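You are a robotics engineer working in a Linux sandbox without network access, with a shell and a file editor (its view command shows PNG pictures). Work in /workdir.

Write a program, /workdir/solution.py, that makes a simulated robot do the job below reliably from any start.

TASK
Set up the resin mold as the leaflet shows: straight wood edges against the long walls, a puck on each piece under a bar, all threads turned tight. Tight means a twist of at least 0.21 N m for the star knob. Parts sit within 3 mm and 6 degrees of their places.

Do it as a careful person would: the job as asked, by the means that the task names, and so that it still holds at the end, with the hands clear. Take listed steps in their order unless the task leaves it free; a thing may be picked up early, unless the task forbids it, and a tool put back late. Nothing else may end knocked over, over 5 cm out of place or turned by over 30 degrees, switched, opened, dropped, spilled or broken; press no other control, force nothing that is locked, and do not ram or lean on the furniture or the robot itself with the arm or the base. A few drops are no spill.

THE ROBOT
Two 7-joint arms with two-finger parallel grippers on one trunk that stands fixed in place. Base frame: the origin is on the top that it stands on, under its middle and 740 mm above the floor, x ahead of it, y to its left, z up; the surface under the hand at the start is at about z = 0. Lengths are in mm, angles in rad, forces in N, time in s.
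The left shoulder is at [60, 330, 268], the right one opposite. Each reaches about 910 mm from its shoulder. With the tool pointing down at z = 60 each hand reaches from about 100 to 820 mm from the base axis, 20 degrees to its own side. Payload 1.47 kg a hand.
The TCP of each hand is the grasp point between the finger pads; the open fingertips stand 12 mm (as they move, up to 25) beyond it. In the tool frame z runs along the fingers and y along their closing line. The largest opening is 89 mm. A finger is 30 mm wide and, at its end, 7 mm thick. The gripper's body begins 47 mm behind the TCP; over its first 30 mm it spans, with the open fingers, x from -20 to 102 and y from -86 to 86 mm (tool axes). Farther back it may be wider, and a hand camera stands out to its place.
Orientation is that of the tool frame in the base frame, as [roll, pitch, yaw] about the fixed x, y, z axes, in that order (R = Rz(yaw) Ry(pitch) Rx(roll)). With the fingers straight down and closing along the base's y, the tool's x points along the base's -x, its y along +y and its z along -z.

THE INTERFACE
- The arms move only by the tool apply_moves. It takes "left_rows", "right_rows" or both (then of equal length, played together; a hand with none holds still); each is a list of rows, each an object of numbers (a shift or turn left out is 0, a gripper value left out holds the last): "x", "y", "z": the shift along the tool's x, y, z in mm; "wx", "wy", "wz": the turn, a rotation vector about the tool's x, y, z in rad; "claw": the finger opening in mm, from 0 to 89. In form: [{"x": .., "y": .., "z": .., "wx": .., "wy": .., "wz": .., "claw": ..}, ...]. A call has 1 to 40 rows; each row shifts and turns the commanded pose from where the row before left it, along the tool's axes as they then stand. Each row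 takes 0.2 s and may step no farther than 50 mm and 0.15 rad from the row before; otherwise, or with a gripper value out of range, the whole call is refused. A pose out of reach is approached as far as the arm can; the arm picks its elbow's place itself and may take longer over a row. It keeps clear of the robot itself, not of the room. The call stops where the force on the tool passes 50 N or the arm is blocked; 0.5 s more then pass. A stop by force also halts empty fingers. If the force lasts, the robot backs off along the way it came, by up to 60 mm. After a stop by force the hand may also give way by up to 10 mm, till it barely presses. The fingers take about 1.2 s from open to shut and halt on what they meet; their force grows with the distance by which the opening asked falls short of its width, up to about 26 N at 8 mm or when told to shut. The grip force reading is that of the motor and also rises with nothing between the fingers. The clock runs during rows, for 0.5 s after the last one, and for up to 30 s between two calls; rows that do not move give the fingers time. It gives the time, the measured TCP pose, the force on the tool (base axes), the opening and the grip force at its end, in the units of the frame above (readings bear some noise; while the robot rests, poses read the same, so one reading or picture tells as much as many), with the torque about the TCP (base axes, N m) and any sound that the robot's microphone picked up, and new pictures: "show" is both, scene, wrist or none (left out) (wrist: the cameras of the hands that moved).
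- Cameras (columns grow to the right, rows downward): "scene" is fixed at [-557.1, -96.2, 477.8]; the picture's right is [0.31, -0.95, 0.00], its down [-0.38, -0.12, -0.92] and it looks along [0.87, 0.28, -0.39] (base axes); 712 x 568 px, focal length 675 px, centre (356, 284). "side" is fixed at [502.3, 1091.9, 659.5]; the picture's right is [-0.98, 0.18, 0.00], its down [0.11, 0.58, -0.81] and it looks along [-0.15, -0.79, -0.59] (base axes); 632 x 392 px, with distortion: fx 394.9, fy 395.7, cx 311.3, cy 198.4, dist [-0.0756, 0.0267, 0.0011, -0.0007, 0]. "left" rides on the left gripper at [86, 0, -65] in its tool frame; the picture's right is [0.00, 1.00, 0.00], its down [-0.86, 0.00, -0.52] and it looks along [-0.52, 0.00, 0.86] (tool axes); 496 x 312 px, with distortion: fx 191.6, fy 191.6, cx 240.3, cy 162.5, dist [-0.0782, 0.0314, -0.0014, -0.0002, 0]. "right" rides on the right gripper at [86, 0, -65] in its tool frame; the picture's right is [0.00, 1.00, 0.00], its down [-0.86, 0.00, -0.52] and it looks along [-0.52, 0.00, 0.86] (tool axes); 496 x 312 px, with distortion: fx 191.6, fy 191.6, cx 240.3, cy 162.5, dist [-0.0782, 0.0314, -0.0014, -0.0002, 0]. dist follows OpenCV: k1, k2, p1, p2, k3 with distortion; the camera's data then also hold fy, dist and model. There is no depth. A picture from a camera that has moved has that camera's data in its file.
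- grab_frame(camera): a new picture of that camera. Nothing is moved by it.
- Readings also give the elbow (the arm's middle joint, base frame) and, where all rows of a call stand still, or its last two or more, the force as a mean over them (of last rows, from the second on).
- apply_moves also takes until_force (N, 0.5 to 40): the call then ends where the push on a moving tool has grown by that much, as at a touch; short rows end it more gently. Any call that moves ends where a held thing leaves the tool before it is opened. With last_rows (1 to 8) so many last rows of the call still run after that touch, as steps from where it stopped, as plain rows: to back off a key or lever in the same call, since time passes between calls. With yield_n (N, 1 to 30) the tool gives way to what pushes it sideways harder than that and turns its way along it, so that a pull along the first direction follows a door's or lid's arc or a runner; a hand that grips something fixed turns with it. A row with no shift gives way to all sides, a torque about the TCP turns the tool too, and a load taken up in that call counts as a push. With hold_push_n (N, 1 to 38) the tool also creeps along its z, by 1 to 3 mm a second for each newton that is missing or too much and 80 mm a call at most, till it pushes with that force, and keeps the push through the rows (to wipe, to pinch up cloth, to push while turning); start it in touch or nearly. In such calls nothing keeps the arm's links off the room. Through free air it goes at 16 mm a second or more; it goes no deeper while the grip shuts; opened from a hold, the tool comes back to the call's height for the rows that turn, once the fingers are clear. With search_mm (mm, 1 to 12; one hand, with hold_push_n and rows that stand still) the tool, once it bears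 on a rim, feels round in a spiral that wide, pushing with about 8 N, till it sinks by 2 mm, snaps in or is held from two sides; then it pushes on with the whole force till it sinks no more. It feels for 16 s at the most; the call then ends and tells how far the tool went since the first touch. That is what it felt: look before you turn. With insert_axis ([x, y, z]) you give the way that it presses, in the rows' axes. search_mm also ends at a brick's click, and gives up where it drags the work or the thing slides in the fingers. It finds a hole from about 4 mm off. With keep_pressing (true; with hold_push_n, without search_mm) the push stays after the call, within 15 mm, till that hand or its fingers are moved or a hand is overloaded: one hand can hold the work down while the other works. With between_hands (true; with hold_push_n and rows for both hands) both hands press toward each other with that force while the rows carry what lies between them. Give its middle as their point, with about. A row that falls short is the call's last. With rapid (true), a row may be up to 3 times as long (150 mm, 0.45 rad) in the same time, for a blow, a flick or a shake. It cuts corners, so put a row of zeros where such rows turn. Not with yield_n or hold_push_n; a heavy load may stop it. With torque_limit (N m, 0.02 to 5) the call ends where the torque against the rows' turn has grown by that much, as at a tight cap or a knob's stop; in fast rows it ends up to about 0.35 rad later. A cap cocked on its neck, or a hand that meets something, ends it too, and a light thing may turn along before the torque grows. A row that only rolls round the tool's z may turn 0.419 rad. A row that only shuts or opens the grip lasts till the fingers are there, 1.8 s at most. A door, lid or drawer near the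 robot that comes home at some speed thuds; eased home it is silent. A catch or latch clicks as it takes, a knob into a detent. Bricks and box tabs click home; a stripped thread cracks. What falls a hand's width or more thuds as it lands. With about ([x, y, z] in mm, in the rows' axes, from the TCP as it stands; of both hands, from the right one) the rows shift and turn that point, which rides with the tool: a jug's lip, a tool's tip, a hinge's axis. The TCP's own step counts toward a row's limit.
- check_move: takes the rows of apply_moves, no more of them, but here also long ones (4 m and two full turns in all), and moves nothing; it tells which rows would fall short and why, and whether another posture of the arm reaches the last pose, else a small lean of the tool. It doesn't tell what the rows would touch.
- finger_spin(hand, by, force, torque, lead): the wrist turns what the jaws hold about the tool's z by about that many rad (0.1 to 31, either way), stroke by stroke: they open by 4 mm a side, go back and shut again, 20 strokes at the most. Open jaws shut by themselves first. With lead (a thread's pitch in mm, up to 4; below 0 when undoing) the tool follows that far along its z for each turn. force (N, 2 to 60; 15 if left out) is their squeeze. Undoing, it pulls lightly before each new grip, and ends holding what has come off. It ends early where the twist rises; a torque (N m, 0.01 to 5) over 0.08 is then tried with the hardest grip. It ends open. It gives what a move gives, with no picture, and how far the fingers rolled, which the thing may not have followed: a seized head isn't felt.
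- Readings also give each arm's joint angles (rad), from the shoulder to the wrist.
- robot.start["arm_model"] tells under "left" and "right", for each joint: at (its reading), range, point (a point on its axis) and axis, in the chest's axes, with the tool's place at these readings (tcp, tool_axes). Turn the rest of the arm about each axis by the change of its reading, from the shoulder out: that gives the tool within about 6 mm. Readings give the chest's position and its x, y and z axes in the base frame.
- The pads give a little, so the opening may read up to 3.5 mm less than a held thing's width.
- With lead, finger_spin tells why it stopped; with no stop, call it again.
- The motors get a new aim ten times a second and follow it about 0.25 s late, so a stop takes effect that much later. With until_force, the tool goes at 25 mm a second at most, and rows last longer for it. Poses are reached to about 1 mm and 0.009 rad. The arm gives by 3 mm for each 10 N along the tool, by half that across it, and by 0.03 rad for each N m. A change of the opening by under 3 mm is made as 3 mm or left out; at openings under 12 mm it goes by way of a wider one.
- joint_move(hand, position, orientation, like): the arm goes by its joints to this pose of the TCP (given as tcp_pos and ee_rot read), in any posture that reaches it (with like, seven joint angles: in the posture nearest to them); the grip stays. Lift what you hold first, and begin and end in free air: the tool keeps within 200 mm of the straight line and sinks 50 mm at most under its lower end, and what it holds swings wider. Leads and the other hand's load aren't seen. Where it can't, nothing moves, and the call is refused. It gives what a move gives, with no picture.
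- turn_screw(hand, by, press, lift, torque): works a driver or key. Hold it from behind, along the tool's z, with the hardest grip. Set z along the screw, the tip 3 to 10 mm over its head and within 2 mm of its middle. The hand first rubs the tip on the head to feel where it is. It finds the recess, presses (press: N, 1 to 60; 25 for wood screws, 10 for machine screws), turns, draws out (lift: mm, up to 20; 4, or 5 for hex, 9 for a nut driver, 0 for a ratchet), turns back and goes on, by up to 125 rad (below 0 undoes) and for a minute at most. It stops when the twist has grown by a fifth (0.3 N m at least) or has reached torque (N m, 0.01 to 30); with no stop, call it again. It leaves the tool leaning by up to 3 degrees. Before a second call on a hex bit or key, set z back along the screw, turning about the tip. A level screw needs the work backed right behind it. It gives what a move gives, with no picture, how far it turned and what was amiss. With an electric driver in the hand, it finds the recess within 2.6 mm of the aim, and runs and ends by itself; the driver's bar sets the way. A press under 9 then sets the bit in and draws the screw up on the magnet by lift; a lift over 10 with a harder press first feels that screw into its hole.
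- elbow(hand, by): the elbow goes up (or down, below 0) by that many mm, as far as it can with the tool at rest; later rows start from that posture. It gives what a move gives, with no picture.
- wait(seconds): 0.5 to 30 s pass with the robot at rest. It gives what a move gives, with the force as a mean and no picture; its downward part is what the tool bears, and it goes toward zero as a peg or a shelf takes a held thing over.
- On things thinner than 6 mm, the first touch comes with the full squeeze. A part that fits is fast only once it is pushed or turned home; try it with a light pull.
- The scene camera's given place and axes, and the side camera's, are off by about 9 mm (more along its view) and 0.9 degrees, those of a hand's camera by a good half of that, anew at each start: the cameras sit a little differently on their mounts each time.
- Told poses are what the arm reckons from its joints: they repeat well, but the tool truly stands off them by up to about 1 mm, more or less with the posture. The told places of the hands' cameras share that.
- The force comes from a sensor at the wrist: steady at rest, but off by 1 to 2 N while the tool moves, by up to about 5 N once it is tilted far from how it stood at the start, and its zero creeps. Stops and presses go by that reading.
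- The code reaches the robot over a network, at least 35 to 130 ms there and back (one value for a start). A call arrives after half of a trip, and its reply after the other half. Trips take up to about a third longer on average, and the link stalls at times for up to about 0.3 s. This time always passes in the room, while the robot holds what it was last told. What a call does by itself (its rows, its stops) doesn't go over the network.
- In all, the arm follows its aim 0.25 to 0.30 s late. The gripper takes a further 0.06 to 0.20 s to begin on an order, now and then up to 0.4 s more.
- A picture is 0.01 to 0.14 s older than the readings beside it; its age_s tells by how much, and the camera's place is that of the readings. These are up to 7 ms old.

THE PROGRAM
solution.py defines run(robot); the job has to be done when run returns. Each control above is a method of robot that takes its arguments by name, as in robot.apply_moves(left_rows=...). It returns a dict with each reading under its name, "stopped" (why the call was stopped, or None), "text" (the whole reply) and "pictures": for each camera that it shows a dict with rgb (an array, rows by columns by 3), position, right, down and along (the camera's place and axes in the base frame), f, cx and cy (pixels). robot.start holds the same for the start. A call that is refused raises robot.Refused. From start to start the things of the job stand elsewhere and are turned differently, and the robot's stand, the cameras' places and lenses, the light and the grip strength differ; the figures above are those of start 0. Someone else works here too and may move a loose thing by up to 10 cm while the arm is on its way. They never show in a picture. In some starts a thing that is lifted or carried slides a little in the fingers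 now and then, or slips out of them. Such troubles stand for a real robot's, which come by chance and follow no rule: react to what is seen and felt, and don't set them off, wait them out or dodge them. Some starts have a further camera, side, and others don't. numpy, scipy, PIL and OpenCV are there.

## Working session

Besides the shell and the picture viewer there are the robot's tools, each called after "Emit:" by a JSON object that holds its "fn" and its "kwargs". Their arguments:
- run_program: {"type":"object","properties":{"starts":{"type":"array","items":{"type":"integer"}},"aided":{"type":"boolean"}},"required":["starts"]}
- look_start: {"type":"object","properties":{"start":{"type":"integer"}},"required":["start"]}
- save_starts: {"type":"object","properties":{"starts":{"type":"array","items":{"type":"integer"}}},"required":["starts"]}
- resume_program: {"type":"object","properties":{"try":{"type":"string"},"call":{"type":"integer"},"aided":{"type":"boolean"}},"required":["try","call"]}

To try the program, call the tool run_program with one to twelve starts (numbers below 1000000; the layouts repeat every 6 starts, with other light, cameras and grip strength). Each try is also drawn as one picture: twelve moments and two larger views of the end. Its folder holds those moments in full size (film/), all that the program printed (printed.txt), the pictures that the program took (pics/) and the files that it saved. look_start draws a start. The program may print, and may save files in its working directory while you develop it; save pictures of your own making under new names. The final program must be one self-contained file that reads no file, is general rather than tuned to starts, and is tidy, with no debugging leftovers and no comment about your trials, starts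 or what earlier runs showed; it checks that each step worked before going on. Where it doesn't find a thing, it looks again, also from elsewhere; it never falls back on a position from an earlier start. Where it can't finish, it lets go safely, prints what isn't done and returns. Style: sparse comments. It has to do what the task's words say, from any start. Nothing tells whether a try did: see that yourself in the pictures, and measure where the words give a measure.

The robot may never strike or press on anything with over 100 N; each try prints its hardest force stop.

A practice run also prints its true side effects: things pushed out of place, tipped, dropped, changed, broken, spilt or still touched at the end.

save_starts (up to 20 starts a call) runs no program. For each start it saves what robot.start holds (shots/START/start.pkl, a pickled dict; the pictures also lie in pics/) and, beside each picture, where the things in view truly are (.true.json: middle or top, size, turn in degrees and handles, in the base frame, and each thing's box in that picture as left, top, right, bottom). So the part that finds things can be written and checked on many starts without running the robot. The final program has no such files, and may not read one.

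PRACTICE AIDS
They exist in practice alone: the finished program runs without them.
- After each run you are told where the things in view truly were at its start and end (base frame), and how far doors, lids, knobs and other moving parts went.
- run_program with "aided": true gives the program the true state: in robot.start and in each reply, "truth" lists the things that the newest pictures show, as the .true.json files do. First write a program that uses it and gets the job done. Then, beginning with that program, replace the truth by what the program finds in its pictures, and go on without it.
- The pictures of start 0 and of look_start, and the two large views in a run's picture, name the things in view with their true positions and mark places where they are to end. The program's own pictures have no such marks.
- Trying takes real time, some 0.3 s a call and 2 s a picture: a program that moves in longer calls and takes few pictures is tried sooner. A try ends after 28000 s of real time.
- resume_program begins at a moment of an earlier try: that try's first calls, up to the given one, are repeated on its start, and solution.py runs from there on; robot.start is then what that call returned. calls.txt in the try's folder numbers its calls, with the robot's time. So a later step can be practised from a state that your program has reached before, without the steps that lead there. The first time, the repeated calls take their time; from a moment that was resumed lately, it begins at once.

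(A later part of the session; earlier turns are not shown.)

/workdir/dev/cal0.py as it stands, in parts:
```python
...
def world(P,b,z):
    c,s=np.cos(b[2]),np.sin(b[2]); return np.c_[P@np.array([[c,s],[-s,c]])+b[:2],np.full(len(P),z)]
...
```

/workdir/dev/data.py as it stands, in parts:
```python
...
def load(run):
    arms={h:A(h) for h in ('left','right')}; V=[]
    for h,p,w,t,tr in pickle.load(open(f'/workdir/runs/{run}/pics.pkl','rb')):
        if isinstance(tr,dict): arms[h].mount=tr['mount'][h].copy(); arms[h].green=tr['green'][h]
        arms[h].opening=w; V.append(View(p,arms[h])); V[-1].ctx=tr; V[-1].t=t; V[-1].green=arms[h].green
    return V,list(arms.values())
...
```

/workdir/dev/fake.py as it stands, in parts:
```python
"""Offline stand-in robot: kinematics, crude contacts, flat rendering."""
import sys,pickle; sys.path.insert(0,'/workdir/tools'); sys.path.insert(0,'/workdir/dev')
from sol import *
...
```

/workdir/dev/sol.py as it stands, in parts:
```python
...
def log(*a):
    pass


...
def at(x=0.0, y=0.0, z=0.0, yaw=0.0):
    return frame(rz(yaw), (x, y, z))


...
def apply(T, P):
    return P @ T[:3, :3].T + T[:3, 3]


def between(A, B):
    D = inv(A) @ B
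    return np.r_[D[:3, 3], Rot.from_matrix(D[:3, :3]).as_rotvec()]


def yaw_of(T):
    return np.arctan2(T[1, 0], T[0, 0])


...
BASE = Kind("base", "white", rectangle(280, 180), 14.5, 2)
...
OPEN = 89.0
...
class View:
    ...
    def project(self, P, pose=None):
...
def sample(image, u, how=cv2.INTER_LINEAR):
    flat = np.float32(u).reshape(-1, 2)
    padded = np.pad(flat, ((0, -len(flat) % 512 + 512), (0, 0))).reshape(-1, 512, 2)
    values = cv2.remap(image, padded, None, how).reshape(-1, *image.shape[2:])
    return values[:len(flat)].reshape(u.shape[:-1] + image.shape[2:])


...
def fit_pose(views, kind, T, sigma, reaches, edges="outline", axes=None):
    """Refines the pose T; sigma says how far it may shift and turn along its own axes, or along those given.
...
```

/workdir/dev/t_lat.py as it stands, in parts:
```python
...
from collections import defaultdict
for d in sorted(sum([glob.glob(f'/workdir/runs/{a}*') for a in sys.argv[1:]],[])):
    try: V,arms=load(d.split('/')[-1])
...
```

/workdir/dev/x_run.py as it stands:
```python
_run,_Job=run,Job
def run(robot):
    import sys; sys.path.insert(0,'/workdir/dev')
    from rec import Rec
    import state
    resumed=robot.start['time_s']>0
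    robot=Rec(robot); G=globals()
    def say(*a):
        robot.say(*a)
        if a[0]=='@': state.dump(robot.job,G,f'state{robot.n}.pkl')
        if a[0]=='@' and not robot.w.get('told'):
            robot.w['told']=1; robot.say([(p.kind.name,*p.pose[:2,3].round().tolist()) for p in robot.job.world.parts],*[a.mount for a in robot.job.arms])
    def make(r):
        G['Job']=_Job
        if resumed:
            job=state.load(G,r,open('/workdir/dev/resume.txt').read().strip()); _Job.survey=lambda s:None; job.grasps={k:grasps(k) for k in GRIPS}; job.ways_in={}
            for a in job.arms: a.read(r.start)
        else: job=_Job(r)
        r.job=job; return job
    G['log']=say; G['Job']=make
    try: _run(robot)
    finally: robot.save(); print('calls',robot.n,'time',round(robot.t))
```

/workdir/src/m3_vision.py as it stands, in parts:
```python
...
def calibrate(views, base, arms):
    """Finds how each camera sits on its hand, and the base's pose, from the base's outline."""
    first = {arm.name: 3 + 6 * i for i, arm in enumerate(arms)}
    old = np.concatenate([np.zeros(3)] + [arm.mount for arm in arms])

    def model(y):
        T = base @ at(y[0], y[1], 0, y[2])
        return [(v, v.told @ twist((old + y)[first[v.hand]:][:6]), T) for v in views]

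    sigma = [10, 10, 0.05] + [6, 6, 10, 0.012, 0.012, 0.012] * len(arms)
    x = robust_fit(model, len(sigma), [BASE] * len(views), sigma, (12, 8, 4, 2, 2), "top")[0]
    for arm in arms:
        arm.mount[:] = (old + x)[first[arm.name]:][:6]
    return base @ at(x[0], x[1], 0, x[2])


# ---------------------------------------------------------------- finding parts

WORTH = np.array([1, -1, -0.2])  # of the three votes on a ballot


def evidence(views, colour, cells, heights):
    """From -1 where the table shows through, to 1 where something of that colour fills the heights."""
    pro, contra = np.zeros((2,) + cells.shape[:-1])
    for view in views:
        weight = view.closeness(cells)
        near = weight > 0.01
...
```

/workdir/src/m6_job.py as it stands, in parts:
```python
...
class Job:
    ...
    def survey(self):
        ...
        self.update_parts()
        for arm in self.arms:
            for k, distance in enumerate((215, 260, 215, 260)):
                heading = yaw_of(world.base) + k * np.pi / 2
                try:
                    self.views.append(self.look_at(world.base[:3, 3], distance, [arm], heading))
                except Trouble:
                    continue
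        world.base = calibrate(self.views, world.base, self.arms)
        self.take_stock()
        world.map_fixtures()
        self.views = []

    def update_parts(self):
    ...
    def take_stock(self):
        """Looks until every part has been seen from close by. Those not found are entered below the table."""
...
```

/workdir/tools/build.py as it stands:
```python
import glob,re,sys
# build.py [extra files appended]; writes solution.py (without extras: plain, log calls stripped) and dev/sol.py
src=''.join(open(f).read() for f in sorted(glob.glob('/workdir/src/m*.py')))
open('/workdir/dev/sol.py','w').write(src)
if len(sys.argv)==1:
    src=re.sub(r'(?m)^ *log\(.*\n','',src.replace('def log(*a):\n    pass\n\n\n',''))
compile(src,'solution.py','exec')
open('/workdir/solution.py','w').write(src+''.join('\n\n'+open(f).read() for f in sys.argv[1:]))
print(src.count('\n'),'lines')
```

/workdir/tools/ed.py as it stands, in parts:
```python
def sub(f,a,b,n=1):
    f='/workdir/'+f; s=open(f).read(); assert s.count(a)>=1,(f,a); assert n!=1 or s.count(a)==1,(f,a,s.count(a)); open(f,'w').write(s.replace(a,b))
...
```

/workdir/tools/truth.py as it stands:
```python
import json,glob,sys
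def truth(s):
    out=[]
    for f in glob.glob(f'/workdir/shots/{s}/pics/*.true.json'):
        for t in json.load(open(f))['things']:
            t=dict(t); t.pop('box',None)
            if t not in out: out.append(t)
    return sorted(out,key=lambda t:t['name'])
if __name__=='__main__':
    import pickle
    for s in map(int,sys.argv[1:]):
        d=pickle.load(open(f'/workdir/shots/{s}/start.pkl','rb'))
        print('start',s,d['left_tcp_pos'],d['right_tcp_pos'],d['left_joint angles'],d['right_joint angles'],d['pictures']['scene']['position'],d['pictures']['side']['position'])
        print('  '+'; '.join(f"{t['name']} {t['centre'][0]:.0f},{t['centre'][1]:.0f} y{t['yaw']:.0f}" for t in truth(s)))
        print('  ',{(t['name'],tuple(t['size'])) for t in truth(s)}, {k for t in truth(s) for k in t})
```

View /workdir/view/a.png

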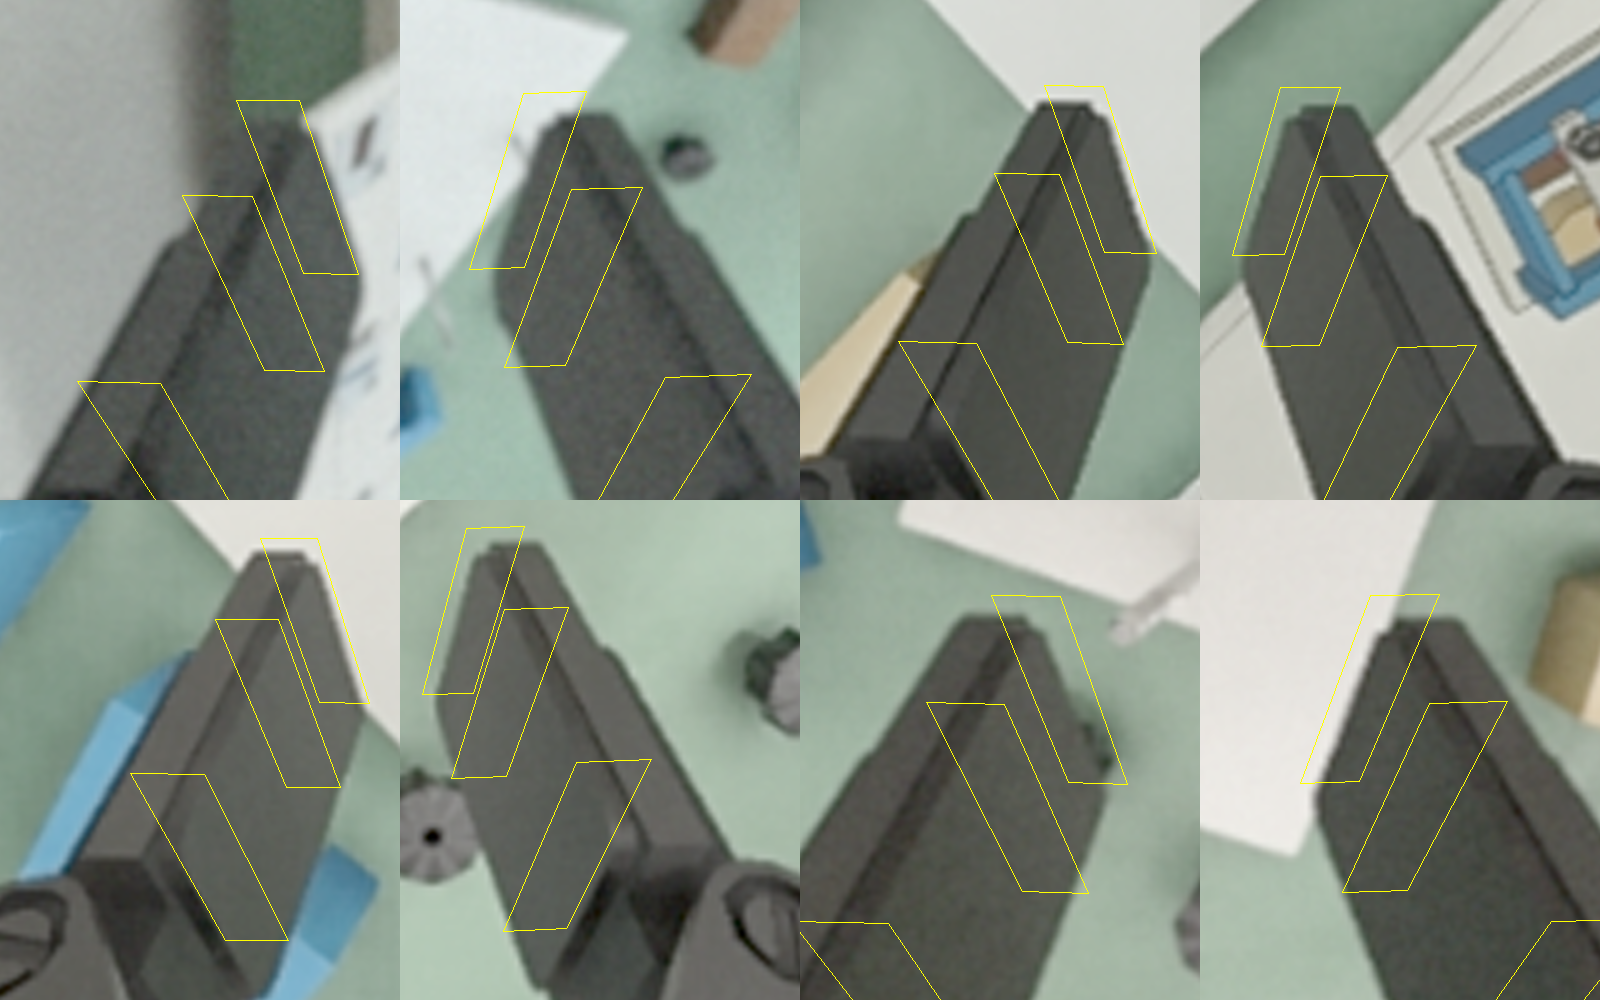

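```bash
cd /workdir/dev; cat > t_res.py <<'E'
from data import *
import sys
for run in sys.argv[1:]:
    V,arms=load(run)
    n=[i for i,v in enumerate(V) if v.ctx and 'survey' not in ''.join(v.ctx['stack']) and i>5 and v.ctx['parts'] and 'take_stock' not in ''.join(v.ctx['stack'])]
    first=[i for i,v in enumerate(V) if v.ctx and v.ctx['stack'] and 'approach' in v.ctx['stack']][0]
    c=V[first].ctx; B=c['base']
    print(run,c['mount'])
    for i,v in enumerate(V[:first]):
        v.mount=c['mount'][v.hand]
        T,k=fit_pose([v],BASE,B,[3,3,3,.01,.01,.01],(6,3,2),'top')
        T2,k2=fit_pose([v],BASE,B,[3,3,0,0,0,.01],(6,3,2),'top')
        print(i,v.hand,v.tool[:3,3].round(),round(np.degrees(yaw_of(v.tool))),between(B,T)*[1,1,1,1e3,1e3,1e3],k,'tool frame',v.tool[:3,:3].T@(T2[:3,3]-B[:3,3]),k2)
E
OMP_NUM_THREADS=1 python t_res.py 028_start68
```

```text
028_start68 {'left': array([ 2.164, -4.249, -5.215,  0.005, -0.006,  0.   ]), 'right': array([ 0.854, -3.968,  1.184,  0.004, -0.012,  0.011])}
0 left [360. 531. 354.] -180 [ 0.22  -0.182 -0.572  1.227  0.952 -1.11 ] 208 tool frame [ 0.139  0.272 -0.   ] 208
1 right [385.  68. 305.] 180 [ 0.047 -0.322 -1.018  1.604  0.314 -2.802] 224 tool frame [ 0.396 -0.227 -0.   ] 223
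2 left [400. 240. 330.] -150 [ 0.103  0.202 -0.438  0.851  0.66   0.009] 244 tool frame [ 0.083 -0.211 -0.001] 244
3 right [ 319. -160.  329.] 150 [ 0.954 -0.002 -1.154 -0.886 -1.644 -0.729] 9 tool frame [ 0.741 -2.305 -0.007] 9
4 left [321. 160. 330.] -60 [-0.131  1.133 -0.007  1.648  0.947  0.237] 206 tool frame [ 1.162 -0.419 -0.003] 206
5 right [ 320. -160.  330.] 60 [0. 0. 0. 0. 0. 0.] 0 tool frame [0. 0. 0.] 0
6 left [321. 160. 330.] 30 [-0.387  0.438 -0.144 -0.007  1.287 -1.792] 214 tool frame [ 0.537  0.339 -0.   ] 214
7 right [ 320. -161.  329.] -30 [ 0.112 -0.311  0.224 -2.762  0.498 -1.7  ] 126 tool frame [-0.663 -0.34  -0.001] 126
8 left [320. 160. 330.] 120 [-0.066 -0.011  0.164  0.05   0.829 -0.268] 301 tool frame [ 0.01   0.128 -0.   ] 300
9 right [ 320. -161.  330.] -120 [-0.424  0.857 -0.231  2.314 -0.843 -0.574] 83 tool frame [ 0.221 -1.142  0.002] 84
10 left [390. 245. 127.] -120 [-0.812 -0.234  0.488  3.892  2.931  1.096] 242 tool frame [-0.884 -0.134 -0.486] 242
11 left [373. 248. 171.] -90 [-1.103  0.246  0.342  3.542  2.976  1.332] 273 tool frame [-0.557 -1.113 -0.298] 274
12 left [355. 186. 127.] 60 [-0.058  0.056  0.149  1.569 -0.522  1.145] 241 tool frame [-0.014  0.095 -0.008] 242
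13 left [373. 184. 172.] 90 [ 0.015 -0.017  0.167  1.648 -1.205  0.817] 275 tool frame [-0.062 -0.055 -0.034] 275
14 right [349. 202. 128.] -150 [ 0.095 -2.088 -0.687  3.215  1.5   -2.753] 239 tool frame [0.584 1.938 0.006] 237
15 right [345. 231. 171.] -30 [ 1.781 -0.838 -0.839 -1.44   3.846 -0.69 ] 251 tool frame [-1.069  1.24  -0.588] 252
16 right [342. 199. 126.] 30 [ 1.623  0.055 -1.11  -2.945 -0.307 -0.136] 239 tool frame [-1.404  0.333 -0.772] 238
17 right [388. 188. 171.] 120 [ 0.596 -0.918 -0.931  1.04  -3.829  0.02 ] 247 tool frame [ 0.651 -1.039  0.351] 247
18 left [540. 464. 191.] 60 [ 0.002 -1.289  0.043  0.164  0.054  1.606] 19 tool frame [ 0.337 -1.233  0.19 ] 19
19 left [616. 303. 192.] 60 [ 0.001 -0.948 -0.153  0.295 -0.026  1.228] 49 tool frame [ 0.24  -0.857  0.13 ] 49
20 left [131. 142. 191.] 90 [ 0.631  0.403 -0.414  0.491 -1.387  0.577] 117 tool frame [-0.853 -0.885 -0.463] 117
21 left [134. -53. 192.] -150 [0. 0. 0. 0. 0. 0.] 0 tool frame [0. 0. 0.] 0
```

```bash
cd /workdir/dev; cat > t_fing2.py <<'E'
from data import *
import glob,sys
def edges(views):
    y=OPEN/2+np.arange(-8,8,0.1)
    P=np.array([[[(-15,side*t,z) for t in y] for z in range(-18,7,2)] for side in (1,-1)])
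    light=np.array([sample(v.rgb,v.project(apply(v.tool,P))).sum(-1) for v in views])
    e=y[5+(light[...,:-10]-light[...,10:]).argmax(-1)]
    d=(e[:,0]-e[:,1])/2
    z=np.arange(0,22,0.1)
    P=np.array([[[(14,side*t,k) for k in z] for t in (47,48,49)] for side in (1,-1)])+[0,np.median(d),0]
    light=np.array([sample(v.rgb,v.project(apply(v.tool,P))).sum(-1) for v in views])
    t=z[5+(light[...,10:]-light[...,:-10]).argmax(-1)]
    return np.median(d),np.median(d,1).std(),np.median(e.mean(1))-OPEN/2,np.median(t)
for d in sorted(sum([glob.glob(f'/workdir/runs/{a}*') for a in sys.argv[1:]],[])):
    try: V,arms=load(d.split('/')[-1])
    except Exception as e: continue
    first=[i for i,v in enumerate(V) if v.ctx and v.ctx['stack'] and 'approach' in v.ctx['stack']][0]
    for v in V[:first]: v.mount=V[first].ctx['mount'][v.hand]
    print(d.split('/')[-1],*[np.array(edges([v for v in V[2:first] if v.hand==h])).round(2) for h in('left','right')])
E
OMP_NUM_THREADS=1 python t_fing2.py 028 029 030
```

```text
028_start62 [-0.3   0.05  0.4  11.4 ] [-0.25  0.06  0.2  10.1 ]Traceback (most recent call last):
  File "/workdir/dev/t_fing2.py", line 17, in <module>
    first=[i for i,v in enumerate(V) if v.ctx and v.ctx['stack'] and 'approach' in v.ctx['stack']][0]
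          ~~~~~~~~~~~~~~~~~~~~~~~~~~~~~~~~~~~~~~~~~~~~~~~~~~~~~~~~~~~~~~~~~~~~~~~~~~~~~~~~~~~~~~~~^^^
IndexError: list index out of range
```

```bash
cd /workdir/dev; sed -i "s/^    first=\(.*\)\[0\]$/    first=(\1+[0])[0]\n    if not first: continue/" t_fing2.py; OMP_NUM_THREADS=1 python t_fing2.py 028 029 030
```

```text
028_start62 [-0.3   0.05  0.4  11.4 ] [-0.25  0.06  0.2  10.1 ]
028_start64 [ 0.15  0.21 -0.15  9.5 ] [-0.1   0.04  0.6  10.4 ]
028_start65 [-0.3   0.53 -0.2  10.2 ] [0.2  0.02 0.05 9.7 ]
028_start66 [-0.35  0.09 -0.1   9.7 ] [ 0.3   0.04  0.3  10.3 ]
028_start67 [-0.15  0.18  0.05 10.1 ] [ 0.05  0.04 -0.   10.3 ]
028_start68 [ 0.25  0.16 -0.1  10.45] [ 1.85  0.06 -0.15 10.2 ]
028_start70 [ 0.    0.04  0.2  10.5 ] [ 0.55  0.06 -0.55 10.4 ]
028_start72 [ 0.3   0.29  0.05 10.7 ] [1.3  0.43 0.4  8.55]
028_start73 [ 0.2   0.57  0.15 10.35] [-1.    0.04  0.65 11.7 ]
029_start0 [ 0.2   0.05 -0.    9.9 ] [ 0.12  0.03 -0.15 10.3 ]
029_start1 [ 0.1  0.6  0.4 10.7] [-0.07  0.07  0.97 11.9 ]
029_start2 [ 0.05  0.5   0.05 10.6 ] [ 0.4   0.07  0.05 10.6 ]
029_start3 [0.35 0.05 0.15 9.9 ] [-0.05  0.04  0.25 10.2 ]
029_start4 [ 0.2   0.06  0.1  11.15] [ 0.4   0.09 -0.1   9.85]
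029_start5 [-0.15  0.09  0.3  10.5 ] [-0.15  0.04  0.55 11.6 ]
030_start74 [ 0.5   0.25  0.25 10.7 ] [ 0.45  0.07 -0.05 10.15]
030_start75 [ 0.82  0.03  0.15 10.9 ] [ 0.55  0.03  1.3  12.4 ]
030_start76 [ 0.35  0.56  0.05 10.7 ] [-0.45  0.08  0.9  10.9 ]
030_start77 [ 0.15  0.55  0.3  11.4 ] [ 0.3   0.05  0.2  11.  ]
030_start78 [ 0.    0.08  0.05 10.5 ] [ 0.1   0.04  0.5  10.55]
030_start79 [ 0.45  0.97  0.2  11.  ] [-0.8   0.02  0.65 10.25]
```

```bash
cd /workdir; cp -r src src_ctx12; cat > /tmp/e.py <<'E'
import sys; sys.path.insert(0,'/workdir/tools')
from ed import *
sub('/workdir/src/m3_vision.py','''    return base @ at(x[0], x[1], 0, x[2])

''','''    return base @ at(x[0], x[1], 0, x[2])


def centre_on_fingers(views, arm):
    """Shifts a camera's mount sideways till the open fingers' inner edges lie evenly about the tool's middle."""
    across = OPEN / 2 + np.arange(-8, 8, 0.1)
    P = np.array([[[(-15, side * y, z) for y in across] for z in range(-18, 7, 2)] for side in (1, -1)])
    light = np.array([sample(v.rgb, v.project(apply(v.tool, P))).sum(-1) for v in views if v.hand == arm.name])
    edges = across[(light[..., :-10] - light[..., 10:]).argmax(-1)]
    log("fingers", arm.name, np.median(edges[:, 0] - edges[:, 1]) / 2)
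    arm.mount[0] -= np.median(edges[:, 0] - edges[:, 1]) / 2

''')
sub('/workdir/src/m6_job.py','''        world.base = calibrate(self.views, world.base, self.arms)
        self.take_stock()
''','''        world.base = calibrate(self.views, world.base, self.arms)
        for arm in self.arms:
            centre_on_fingers(self.views, arm)
        self.take_stock()
''')
E
cat tools/ed.py; python /tmp/e.py; python tools/build.py; cd dev; sed -i 's/^B=base$/B=base\nfor a in arms.values(): centre_on_fingers(S,a); print(a.mount)/' t_p85.py; python t_p85.py | head -24; grep -n "finger" fake.py | head -20
```

```text
def sub(f,a,b,n=1):
    f='/workdir/'+f; s=open(f).read(); assert s.count(a)>=1,(f,a); assert n!=1 or s.count(a)==1,(f,a,s.count(a)); open(f,'w').write(s.replace(a,b))
def cut(f,a,b,new):
    """replace from the start of a up to (not including) b"""
    f='/workdir/'+f; s=open(f).read(); assert s.count(a)==1,(a,s.count(a)); i=s.index(a); j=len(s) if b is None else s.index(b,i+1); open(f,'w').write(s[:i]+new+s[j:])
2097 lines
[384.94 144.04] 41.18801228900214 [array([-0.76,  0.24, -5.88, -0.  ,  0.01, -0.  ]), array([ 5.  ,  1.16, -9.19,  0.01, -0.01, -0.  ])]
71:            T=s.T(h); r.update({h+'_tcp_pos':list(T[:3,3]+s.rng.normal(size=3)*.2),h+'_ee_rot':list(Rot.from_matrix(T[:3,:3]).as_euler('xyz')),h+'_wrist_force':[0,0,0],h+'_torque':[0,0,0],h+'_gripper_width':s.w[h],h+'_finger_force':26 if s.held[h] else 0,h+'_joint angles':list(s.q[h])})
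175:    def finger_spin(s,hand,by,force=15,torque=None,lead=0):Traceback (most recent call last):
  File "/tmp/e.py", line 3, in <module>
    sub('/workdir/src/m3_vision.py','''    return base @ at(x[0], x[1], 0, x[2])
    ~~~^^^^^^^^^^^^^^^^^^^^^^^^^^^^^^^^^^^^^^^^^^^^^^^^^^^^^^^^^^^^^^^^^^^^^^^^^
    
    
    ...<11 lines>...
    
    
    ''')
    ^^^^
  File "/workdir/tools/ed.py", line 2, in sub
    f='/workdir/'+f; s=open(f).read(); assert s.count(a)>=1,(f,a); assert n!=1 or s.count(a)==1,(f,a,s.count(a)); open(f,'w').write(s.replace(a,b))
                       ~~~~^^^
FileNotFoundError: [Errno 2] No such file or directory: '/workdir//workdir/src/m3_vision.py'
Traceback (most recent call last):
  File "/workdir/dev/t_p85.py", line 16, in <module>
    for a in arms.values(): centre_on_fingers(S,a); print(a.mount)
                            ^^^^^^^^^^^^^^^^^
NameError: name 'centre_on_fingers' is not defined
```

```bash
cd /workdir; sed -i "s#sub('/workdir/#sub('#" /tmp/e.py; python /tmp/e.py; python tools/build.py; cd dev; python t_p85.py | head -24; sed -n 1,70p fake.py
```

```text
2108 lines
[384.94 144.04] 41.18801228900214 [array([-0.76,  0.24, -5.88, -0.  ,  0.01, -0.  ]), array([ 5.  ,  1.16, -9.19,  0.01, -0.01, -0.  ])]
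[-0.76  0.24 -5.88 -0.    0.01 -0.  ]
[ 2.2   1.16 -9.19  0.01 -0.01 -0.  ]
470 right [-1.81 -0.01  0.05  2.92] 32 tool [-52.59  35.6  135.6 ] (-56, -40):[2.54 0.09] 21
     held [ 1.12  0.34 -1.36] 11 [-52.83  44.26 107.39]
473 right [-1.34 -0.01  0.21  1.6 ] 7 tool [-53.14  33.73  90.26] (-56, -40):[ 2.58 -0.25] 24 (-56, 40):[0. 0.] 0
     held [ 0.99  0.45 -1.53] 13 [-53.6   42.14  61.79]
478 right [-1.51 -0.01  0.25  2.78] 30 tool [-53.    33.75 135.38] (-56, -40):[2.5  0.26] 24 (-56, 40):[ 2.61 -0.11] 10
481 right [-1.92 -0.01  0.26  0.64] 25 tool [-50.69  34.88 136.09] (-56, -40):[2.8  0.35] 24 (-56, 40):[ 2.77 -0.03] 12
490 right [-1.7  -0.01  0.3   3.27] 32 tool [-53.26  35.43 135.73] (-56, -40):[2.5  0.49] 19
     held [ 1.24  0.39 -1.15] 11 [-53.51  44.17 107.75]
494 right [-1.42 -0.    0.44  1.96] 8 tool [-52.93  34.91  90.59] (-56, -40):[2.62 0.02] 23 (-56, 40):[-0.48 -0.06] 1
     held [ 1.21  0.37 -1.26] 13 [-53.33  43.48  62.46]
499 right [-1.85 -0.01  0.38  2.37] 31 tool [-51.76  33.97 134.76] (-56, -40):[2.59 0.51] 24 (-56, 40):[3.04 0.33] 12
511 right [-1.69 -0.01  0.43  4.23] 33 tool [-53.15  35.21 135.95] (-56, -40):[2.3  0.34] 21
     held [ 1.46  0.32 -1.83] 12 [-53.33  44.31 107.37]
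514 right [-1.39 -0.    0.47  3.39] 9 tool [-53.89  34.21  89.42] (-56, -40):[ 2.52 -0.16] 23 (-56, 40):[ 0.74 -4.52] 1
     held [ 1.45  0.29 -1.76] 13 [-54.06  43.28  60.9 ]
519 right [-1.78 -0.01  0.43  4.83] 31 tool [-52.37  33.93 135.68] (-56, -40):[2.34 0.61] 24 (-56, 40):[3.05 0.57] 11
538 left [ 0.35 -0.    0.38  1.03] 30 tool [ 56.95 -34.28 135.62] (-56, -40):[ 2.86 -0.85] 21 (-56, 40):[ 3.11 -0.76] 16
     held [ 0.63 -0.23 -1.54] 14 [ 56.83 -42.55 107.12]
541 left [ 0.32 -0.    0.16  1.69] 7 tool [ 55.6  -35.69  90.44] (-56, -40):[ 2.37 -0.8 ] 20 (56, -40):[-0.28  4.89] 1
     held [ 0.63 -0.21 -1.48] 13 [ 55.48 -43.94  62.  ]
546 left [ 0.29 -0.    0.04  4.24] 30 tool [ 56.38 -35.65 135.44] (-56, -40):[ 2.51 -0.66] 21 (56, -40):[ 0.33 -1.82] 19
"""Offline stand-in robot: kinematics, crude contacts, flat rendering."""
import sys,pickle; sys.path.insert(0,'/workdir/tools'); sys.path.insert(0,'/workdir/dev')
from sol import *
from truth import truth
NAMES={'mold base':BASE,'long wall':LONG,'cross wall':CROSS,'walnut piece':WALNUT,'maple piece':MAPLE,'red puck':PUCK,'clamp bar':BAR}
COL={BASE:(205,200,188),LONG:(35,105,150),CROSS:(35,105,150),WALNUT:(92,58,36),MAPLE:(205,172,112),PUCK:(170,32,26),BAR:(185,182,175),KNOB:(42,40,40)}
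def true_parts(T):
    out=[]
    for t in T:
        k=NAMES.get(t['name'])
        if k: out.append(Part(k,at(*t['centre'][:2],t['centre'][2]-t['size'][2]/2,np.radians(t['yaw']+(90 if k in(CROSS,BAR) else 0)))))
    return out
def overlap(a,b,gap):
    return min(b.kind.distance(apply(inv(b.pose)@a.pose,lifted(a.kind.points,3))).min(),a.kind.distance(apply(inv(a.pose)@b.pose,lifted(b.kind.points,3))).min())<gap
X_=np.eye(3)[0]
def bottom(p): return apply(p.pose,p.kind.skin)[:,2].min()
class Layout: pass
def layout(n):
    """n<6: the practice layouts; else random ones of the same family."""
    rng=np.random.default_rng(n); L=Layout(); src=n%6
    P=true_parts(truth(src)); base=[p for p in P if p.kind is BASE][0]; P=[p for p in P if p is not base]
    th=np.radians(45 if src==3 else -45)   # direction of the room wall
    T0=at(*base.pose[:2,3],0,th-np.pi/2)
    if (base.pose[:2,1]@[np.cos(th),np.sin(th)])<0: base.pose=base.pose@at(yaw=np.pi)
    T=T0
    if n>=6:
        for _ in range(2000):
            th=np.radians(rng.choice([-45,45,-45,45,-30,30,0,-60,60])+rng.normal()*3); r=rng.uniform(380,520); a=rng.normal(-th*.5,.15)
            T=at(r*np.cos(a),r*np.sin(a),0,th-np.pi/2); S=apply(inv(T),np.array([[60,330,0],[60,-330,0],[0,0,0.]]))
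            if S[:,1].max()<190 and S[:,1].min()>-470 and abs(S[:,0]).max()<720: break
        base.pose=T@at(yaw=rng.uniform(-.12,.12))
    L.table=T; L.base=base; S=apply(inv(T),np.array([[60,330,0],[60,-330,0],[0,0,0.]])); L.front=min(-380,S[:,1].min()-90); L.back=370
    L.leaflet=T@at(rng.uniform(-30,30),rng.uniform(160,185),0,rng.uniform(-.15,.15))
    L.junk=[(apply(T,np.array([x,y,0.])),r,h,c) for x,y,r,h,c in [(-690,300,42,225,(215,205,190)),(-590,305,42,215,(215,150,70)),(-420,320,24,45,(50,45,45)),(330,320,14,75,(190,175,60)),(390,320,20,70,(150,140,30)),(460,325,24,45,(45,40,55))]]
    if src==3 and n<6: L.junk=[(p+(T[:3,0]*230 if i<2 else 0),r,h,c) for i,(p,r,h,c) in enumerate(L.junk)]
    L.junk=[j for j in L.junk if min(norm(j[0][:2]-s) for s in ([60,330],[60,-330]))>130]
    W=World([np.array([60,330,268.]),np.array([60,-330,268.])]); W.leaflet=L.leaflet
    def fits(p,others,gap=7):
        X=apply(p.pose,lifted(p.kind.points,5)); Y=apply(inv(T),X)
        return (W.stand_distance(X).min()>2 and W.leaflet_distance(X).min()>12 and not any(overlap(p,o,gap) for o in others+[base]) and min(norm(p.pose[:2,3]-s) for s in ([60,330],[60,-330]))<815
          and Y[:,1].min()>L.front+20 and all(norm(X[:,:2]-j[0][:2]).min()>j[1]+40 for j in L.junk) and BASE.distance(apply(inv(base.pose),X)).min()>15)
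    def scatter(p,M,spread,turn):
        for i in range(3000):
            p.pose=at(*(rng.normal(size=2)*spread*(1+i/100)))@M@at(yaw=rng.normal()*turn)
            if fits(p,done): break
        done.append(p)
    done=[]
    if n>=6:
        for p in P: scatter(p,T@inv(T0)@p.pose@at(yaw=np.pi*(rng.random()<.2)),22,.15)
    else: done=P
    for x in (-110,-40,30,100): scatter(Part(KNOB,None),T@at(x,-155),15,1)
    L.parts=done; return L
class Fake:
    class Refused(Exception): pass
    def __init__(s,n,trouble=0):
        s.rng=np.random.default_rng(n+999); s.L=layout(n); d=pickle.load(open(f'/workdir/shots/{n%52 if n<6 else 1+n%2}/start.pkl','rb')); s.t=0; s.n=0; s.hits={}; s.trouble=trouble
        s.C={h:Chain(d,h) for h in ('left','right')}; s.q={h:np.array(d[h+'_joint angles']) for h in s.C}; s.w={h:89. for h in s.C}; s.held={h:None for h in s.C}
        s.mount={h:s.rng.normal(size=6)*[3,3,6,.006,.006,.006] for h in s.C}; s.proto=d['pictures']['left']; s.npic=0
        if n>=6:
            for h,sg in (('left',1),('right',-1)):
                for _ in range(200):
                    p=s.L.table[:3,3]+[s.rng.normal()*50,sg*210+s.rng.normal()*50,s.rng.uniform(290,360)]; Q=s.C[h].postures(tool_pose(p,np.pi))
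                    if len(Q) and apply(inv(s.L.table),p)[1]<220 and norm(p[:2]-s.C[h].shoulder[:2])>300: s.q[h]=Q[(abs(Q[:,2])+abs(Q[:,4])).argmin()]; break
        s.W=World([c.shoulder for c in s.C.values()]); s.W.leaflet=s.L.leaflet; s.W.base=s.L.base.pose; s.W.parts=s.L.parts; pass
        nrm=s.L.table[:2,1]; s.W.wall=np.r_[nrm,nrm@s.L.table[:2,3]+s.L.back+15]; s.W.clutter=np.full((2,2,2),999.)
        s.start=s.reply(); s.start.update(arm_model=d['arm_model'],pictures={h:s.render(h) for h in s.C}); s.start['chest position']=d['chest position']
    def T(s,h): return s.C[h].pose(s.q[h])
    def reply(s,stopped=None,text=''):
        s.n+=1; r={'stopped':stopped,'text':text,'time_s':s.t,'pictures':{}}
        for h in s.C:
```

```bash
cd /workdir
grep -n "def render" -A25 dev/fake.py | cut -c1-220; cat dev/p3.py | head -30 | cut -c1-200; python tools/build.py dev/x_run.py
```

```text
181:    def render(s,h):
182-        told=s.T(h)@CAMERA; cam=told@twist(s.mount[h]); eye=cam[:3,3]; p=s.proto; v=View.__new__(View); v.lens=[p['f'],p['cx'],p['cy']]+list(p['dist'][:4]); im=np.zeros((624,992,3),np.uint8); im[:]=(105,62,40); Ci=in
183-        zb=np.zeros((624,992),np.float32)
184-        if not hasattr(Fake,'rays'):
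185-            g=(grid((0,0),(992,624),1).transpose(1,0,2)-.5)/2; r=cv2.undistortPointsIter(g.reshape(-1,1,2),np.array([[p['f'],0,p['cx']],[0,p['f'],p['cy']],[0,0,1]]),np.array(p['dist'],float),None,None,(3,30,1e-6)); F
186-        def poly(P,col):
187-            if not (apply(Ci,P)[:,2]>5).any(): return
188-            X=apply(Ci,P)
189-            for n in ((1,0,1.7),(-1,0,1.7),(0,1,1.1),(0,-1,1.1)):
190-                d=X@n
191-                if (d>=0).all(): continue
192-                if (d<=0).all(): return
193-                Y=[]
194-                for i in range(len(X)):
195-                    j=(i+1)%len(X)
196-                    if d[i]>=0: Y.append(X[i])
197-                    if (d[i]>=0)!=(d[j]>=0): Y.append(X[i]+(X[j]-X[i])*d[i]/(d[i]-d[j]))
198-                X=np.array(Y)
199-            x=X/np.maximum(X[:,2:],1e-6); y=np.roll(x,-1,0); m=1+int(norm(x-y).max()*12); x=(x[:,None]+(y-x)[:,None]*(np.arange(m)/m)[:,None]).reshape(-1,3)
200-            u=v.project(x,np.eye(4))*2+.5; lo=np.clip(u.min(0).astype(int)-1,0,(992,624)); hi=np.clip(u.max(0).astype(int)+2,0,(992,624))
201-            if (hi<=lo).any(): return
202-            m=np.zeros((hi-lo)[::-1],np.uint8); cv2.fillPoly(m,[np.int32((u-lo)*16)],1,cv2.LINE_8,4); X=apply(Ci,P); n=np.cross(X,np.roll(X,-1,0)).sum(0)
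203-            roi=np.s_[lo[1]:hi[1],lo[0]:hi[0]]; w=np.minimum(s.rays[roi]@np.float32(n/(n@X[0]+1e-9)),1/max(X[:,2].min(),1)); m=(m>0)&(w>zb[roi]*.9995); zb[roi][m]=w[m]; im[roi][m]=col
204-        def prism(T,O,z0,z1,col,bores=None):
205-            e=apply(inv(T),eye); A,B=O,np.roll(O,-1,0); N=unit(B-A)[:,::-1]*[1,-1]
206-            for i in sorted(np.nonzero(((e[:2]-A)*N).sum(1)>0)[0],key=lambda i:-norm(e[:2]-(A[i]+B[i])/2)):
from data import *
import time,traceback,sol,state
def say(*a):
    if a[0]=='trouble' and '-1' in sys.argv: raise a[1]
    if a[0]=='trouble': a=a+(R.n,)
    if a[0] in ('trouble','misfit','push plan','found') or (len(a)>5 and isinstance(a[5],str) and a[5]=='spot' and DROP) or (VERB and a[0] not in('held','base','off','left','stroke','free z','left at'
VERB='-v' in sys.argv
if '-vv' in sys.argv: say=lambda *a: print(' ',*[x.round(1).tolist() if isinstance(x,np.ndarray) else x for x in a])
sol.log=say; sol.print=lambda *a:None
og=Job.go
def go(self,arm,goal,later=(),retreat=True):
    try: return og(self,arm,goal,later,retreat)
    except Trouble:
        if job.world.fixtures: job.goal=arm.name,goal,later; state.dump(job,vars(sol),f'fail{n}.pkl')
        raise
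Job.go=go
DROP=float(([a[2:] for a in sys.argv if a[:2]=='-d'] or [0])[0])
oa=Job.advance
def adv(self,kind,slots):
    self.robot.proto=dict(self.robot.proto); L=self.robot; r,self.robot=self.robot,None
    for a in self.arms: a.robot=None
    import copy
    class Box: pass
    b=Box(); b.robot=None; b.views=[]; v,self.views=self.views,[]
    t=state.table(vars(sol),0); ids={id(x):k for k,x in t.items() if k!='robot'}
    class P(pickle.Pickler):
        def persistent_id(s,o): return ids.get(id(o))
    with open(f'snap/{n}_{r.n}.pkl','wb') as f: P(f).dump((self,r))
    self.views=v; self.robot=r
    for a in self.arms: a.robot=r
2131 lines
```

Emit:
{"fn": "run_program", "kwargs": {"starts": [85,68,72,73]}}

```text
start 85: the program ran to its end; ended at 1421 s after 624 calls; force stops 0; side effects: none; picture: runs/033_start85/film.png
truly, at the start (base frame, mm): mold base middle [384.0, 144.0, 40.0], turned -139.0 degrees; long wall middle [470.0, 461.0, 20.0], turned -103.0 degrees; long wall middle [576.0, 396.0, 20.0], turned -131.0 degrees; cross wall middle [567.0, 288.0, 20.0], turned -31.0 degrees; cross wall middle [611.0, 233.0, 20.0], turned -38.0 degrees; cross wall middle [765.0, 349.0, 20.0], turned -21.0 degrees; walnut piece middle [92.0, 153.0, 12.0], turned -150.0 degrees; red puck middle [253.0, -223.0, 8.0], turned -141.0 degrees; walnut piece middle [143.0, 53.0, 12.0], turned -167.0 degrees; red puck middle [114.0, -189.0, 8.0], turned -150.0 degrees; maple piece middle [200.0, -10.0, 12.0], turned -134.0 degrees; red puck middle [328.0, -230.0, 8.0], turned -121.0 degrees; maple piece middle [69.0, -112.0, 12.0], turned -131.0 degrees; red puck middle [136.0, -280.0, 8.0], turned -151.0 degrees; clamp bar middle [227.0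, -69.0, 5.0], turned -45.0 degrees; clamp bar middle [262.0, -118.0, 5.0], turned -47.0 degrees
truly, at the end (base frame, mm): mold base middle [386.0, 145.0, 40.0], turned -138.0 degrees; long wall middle [340.0, 196.0, 35.0], turned -138.0 degrees; long wall middle [431.0, 95.0, 35.0], turned 42.0 degrees; cross wall middle [386.0, 145.0, 35.0], turned -138.0 degrees; cross wall middle [301.0, 71.0, 35.0], turned -138.0 degrees; cross wall middle [469.0, 220.0, 35.0], turned -138.0 degrees; walnut piece middle [318.0, 136.0, 27.0], turned -139.0 degrees; red puck middle [317.0, 139.0, 47.0], turned 110.0 degrees; walnut piece middle [403.0, 211.0, 27.0], turned -138.0 degrees; red puck middle [370.0, 79.0, 47.0], turned -139.0 degrees; maple piece middle [368.0, 81.0, 27.0], turned 42.0 degrees; red puck middle [453.0, 153.0, 47.0], turned -139.0 degrees; maple piece middle [452.0, 155.0, 27.0], turned 42.0 degrees; red puck middle [401.0, 212.0, 47.0], turned 130.0 degrees; clamp bar middle [428.0, 183.0, 60.0], turned 41.0 degrees; clamp bar middle [344.0, 108.0, 60.0], turned 41.0 degrees
Trying again: the maple piece is not where it was
The mold is set up.
calls 624 time 1421

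start 68: the program ran to its end; ended at 1365 s after 640 calls; force stops 0; side effects: none; picture: runs/033_start68/film.png
truly, at the start (base frame, mm): mold base middle [371.0, 217.0, 40.0], turned -137.0 degrees; long wall middle [525.0, 508.0, 20.0], turned -150.0 degrees; long wall middle [598.0, 484.0, 20.0], turned -134.0 degrees; cross wall middle [554.0, 381.0, 20.0], turned -46.0 degrees; cross wall middle [629.0, 331.0, 20.0], turned -54.0 degrees; cross wall middle [706.0, 505.0, 20.0], turned -49.0 degrees; walnut piece middle [137.0, 189.0, 12.0], turned -133.0 degrees; red puck middle [297.0, -109.0, 8.0], turned -169.0 degrees; walnut piece middle [33.0, 186.0, 12.0], turned -120.0 degrees; red puck middle [106.0, -127.0, 8.0], turned -166.0 degrees; maple piece middle [187.0, 61.0, 12.0], turned -134.0 degrees; red puck middle [272.0, -153.0, 8.0], turned -133.0 degrees; maple piece middle [83.0, -69.0, 12.0], turned -132.0 degrees; red puck middle [189.0, -144.0, 8.0], turned -160.0 degrees; clamp bar middle [247.0, -8.0, 5.0], turned -47.0 degrees; clamp bar middle [273.0, -42.0, 5.0], turned -45.0 degrees
truly, at the end (base frame, mm): mold base middle [371.0, 217.0, 40.0], turned -137.0 degrees; long wall middle [325.0, 268.0, 35.0], turned -138.0 degrees; long wall middle [416.0, 167.0, 35.0], turned 43.0 degrees; cross wall middle [453.0, 293.0, 35.0], turned 42.0 degrees; cross wall middle [370.0, 217.0, 35.0], turned 43.0 degrees; cross wall middle [288.0, 140.0, 35.0], turned -138.0 degrees; walnut piece middle [303.0, 206.0, 27.0], turned -138.0 degrees; red puck middle [302.0, 209.0, 47.0], turned -7.0 degrees; walnut piece middle [386.0, 282.0, 27.0], turned -138.0 degrees; red puck middle [440.0, 225.0, 47.0], turned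 -34.0 degrees; maple piece middle [436.0, 227.0, 27.0], turned 43.0 degrees; red puck middle [357.0, 149.0, 47.0], turned 60.0 degrees; maple piece middle [354.0, 151.0, 27.0], turned 43.0 degrees; red puck middle [384.0, 285.0, 47.0], turned 33.0 degrees; clamp bar middle [412.0, 254.0, 60.0], turned 43.0 degrees; clamp bar middle [330.0, 179.0, 60.0], turned -138.0 degrees
The mold is set up.
calls 640 time 1364

start 72: the program ran to its end; ended at 1473 s after 653 calls; force stops 0; side effects: none; picture: runs/033_start72/film.png
truly, at the start (base frame, mm): mold base middle [388.0, 201.0, 40.0], turned -129.0 degrees; long wall middle [524.0, 534.0, 20.0], turned -112.0 degrees; long wall middle [573.0, 452.0, 20.0], turned -135.0 degrees; cross wall middle [576.0, 360.0, 20.0], turned -60.0 degrees; cross wall middle [615.0, 318.0, 20.0], turned -57.0 degrees; cross wall middle [772.0, 396.0, 20.0], turned -14.0 degrees; walnut piece middle [139.0, 281.0, 12.0], turned -133.0 degrees; red puck middle [289.0, -127.0, 8.0], turned -123.0 degrees; walnut piece middle [80.0, 147.0, 12.0], turned -121.0 degrees; red puck middle [46.0, -141.0, 8.0], turned -111.0 degrees; maple piece middle [186.0, 60.0, 12.0], turned -142.0 degrees; red puck middle [228.0, -180.0, 8.0], turned -121.0 degrees; maple piece middle [89.0, -43.0, 12.0], turned -138.0 degrees; red puck middle [306.0, -202.0, 8.0], turned -142.0 degrees; clamp bar middle [237.0, -8.0, 5.0], turned -51.0 degrees; clamp bar middle [273.0, -42.0, 5.0], turned -45.0 degrees
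truly, at the end (base frame, mm): mold base middle [387.0, 200.0, 40.0], turned -128.0 degrees; long wall middle [440.0, 158.0, 35.0], turned 52.0 degrees; long wall middle [333.0, 243.0, 35.0], turned -128.0 degrees; cross wall middle [457.0, 288.0, 35.0], turned -128.0 degrees; cross wall middle [387.0, 200.0, 35.0], turned -129.0 degrees; cross wall middle [317.0, 112.0, 35.0], turned -128.0 degrees; walnut piece middle [393.0, 268.0, 27.0], turned -128.0 degrees; red puck middle [321.0, 182.0, 47.0], turned 78.0 degrees; walnut piece middle [322.0, 179.0, 27.0], turned -129.0 degrees; red puck middle [384.0, 132.0, 47.0], turned 1.0 degrees; maple piece middle [380.0, 132.0, 27.0], turned 52.0 degrees; red puck middle [454.0, 220.0, 47.0], turned -94.0 degrees; maple piece middle [451.0, 221.0, 27.0], turned 52.0 degrees; red puck middle [391.0, 269.0, 47.0], turned -61.0 degrees; clamp bar middle [353.0, 155.0, 60.0], turned 52.0 degrees; clamp bar middle [422.0, 243.0, 60.0], turned 52.0 degrees
Trying again: the puck is not where it was
The mold is set up.
calls 653 time 1473

start 73: the program ran to its end; ended at 1437 s after 615 calls; force stops 0; side effects: none; picture: runs/033_start73/film.png
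truly, at the start (base frame, mm): mold base middle [384.0, 144.0, 40.0], turned -139.0 degrees; long wall middle [470.0, 461.0, 20.0], turned -103.0 degrees; long wall middle [576.0, 396.0, 20.0], turned -131.0 degrees; cross wall middle [567.0, 288.0, 20.0], turned -31.0 degrees; cross wall middle [611.0, 233.0, 20.0], turned -38.0 degrees; cross wall middle [765.0, 348.0, 20.0], turned -21.0 degrees; walnut piece middle [92.0, 153.0, 12.0], turned -150.0 degrees; red puck middle [253.0, -223.0, 8.0], turned -141.0 degrees; walnut piece middle [143.0, 53.0, 12.0], turned -167.0 degrees; red puck middle [114.0, -189.0, 8.0], turned -150.0 degrees; maple piece middle [200.0, -10.0, 12.0], turned -134.0 degrees; red puck middle [328.0, -230.0, 8.0], turned -121.0 degrees; maple piece middle [69.0, -112.0, 12.0], turned -131.0 degrees; red puck middle [136.0, -280.0, 8.0], turned -151.0 degrees; clamp bar middle [227.0, -69.0, 5.0], turned -45.0 degrees; clamp bar middle [262.0, -118.0, 5.0], turned -47.0 degrees
truly, at the end (base frame, mm): mold base middle [384.0, 144.0, 40.0], turned -139.0 degrees; long wall middle [340.0, 195.0, 35.0], turned -139.0 degrees; long wall middle [429.0, 92.0, 35.0], turned 41.0 degrees; cross wall middle [385.0, 143.0, 35.0], turned -139.0 degrees; cross wall middle [469.0, 218.0, 35.0], turned -139.0 degrees; cross wall middle [300.0, 70.0, 35.0], turned 41.0 degrees; walnut piece middle [317.0, 135.0, 27.0], turned -139.0 degrees; red puck middle [317.0, 139.0, 47.0], turned 110.0 degrees; walnut piece middle [402.0, 209.0, 27.0], turned -139.0 degrees; red puck middle [369.0, 76.0, 47.0], turned 158.0 degrees; maple piece middle [366.0, 78.0, 27.0], turned 41.0 degrees; red puck middle [453.0, 150.0, 47.0], turned -140.0 degrees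; maple piece middle [450.0, 152.0, 27.0], turned 41.0 degrees; red puck middle [401.0, 210.0, 47.0], turned 129.0 degrees; clamp bar middle [427.0, 180.0, 60.0], turned 41.0 degrees; clamp bar middle [343.0, 106.0, 60.0], turned -139.0 degrees
Trying again: the puck is not where it was
The mold is set up.
calls 615 time 1437
```

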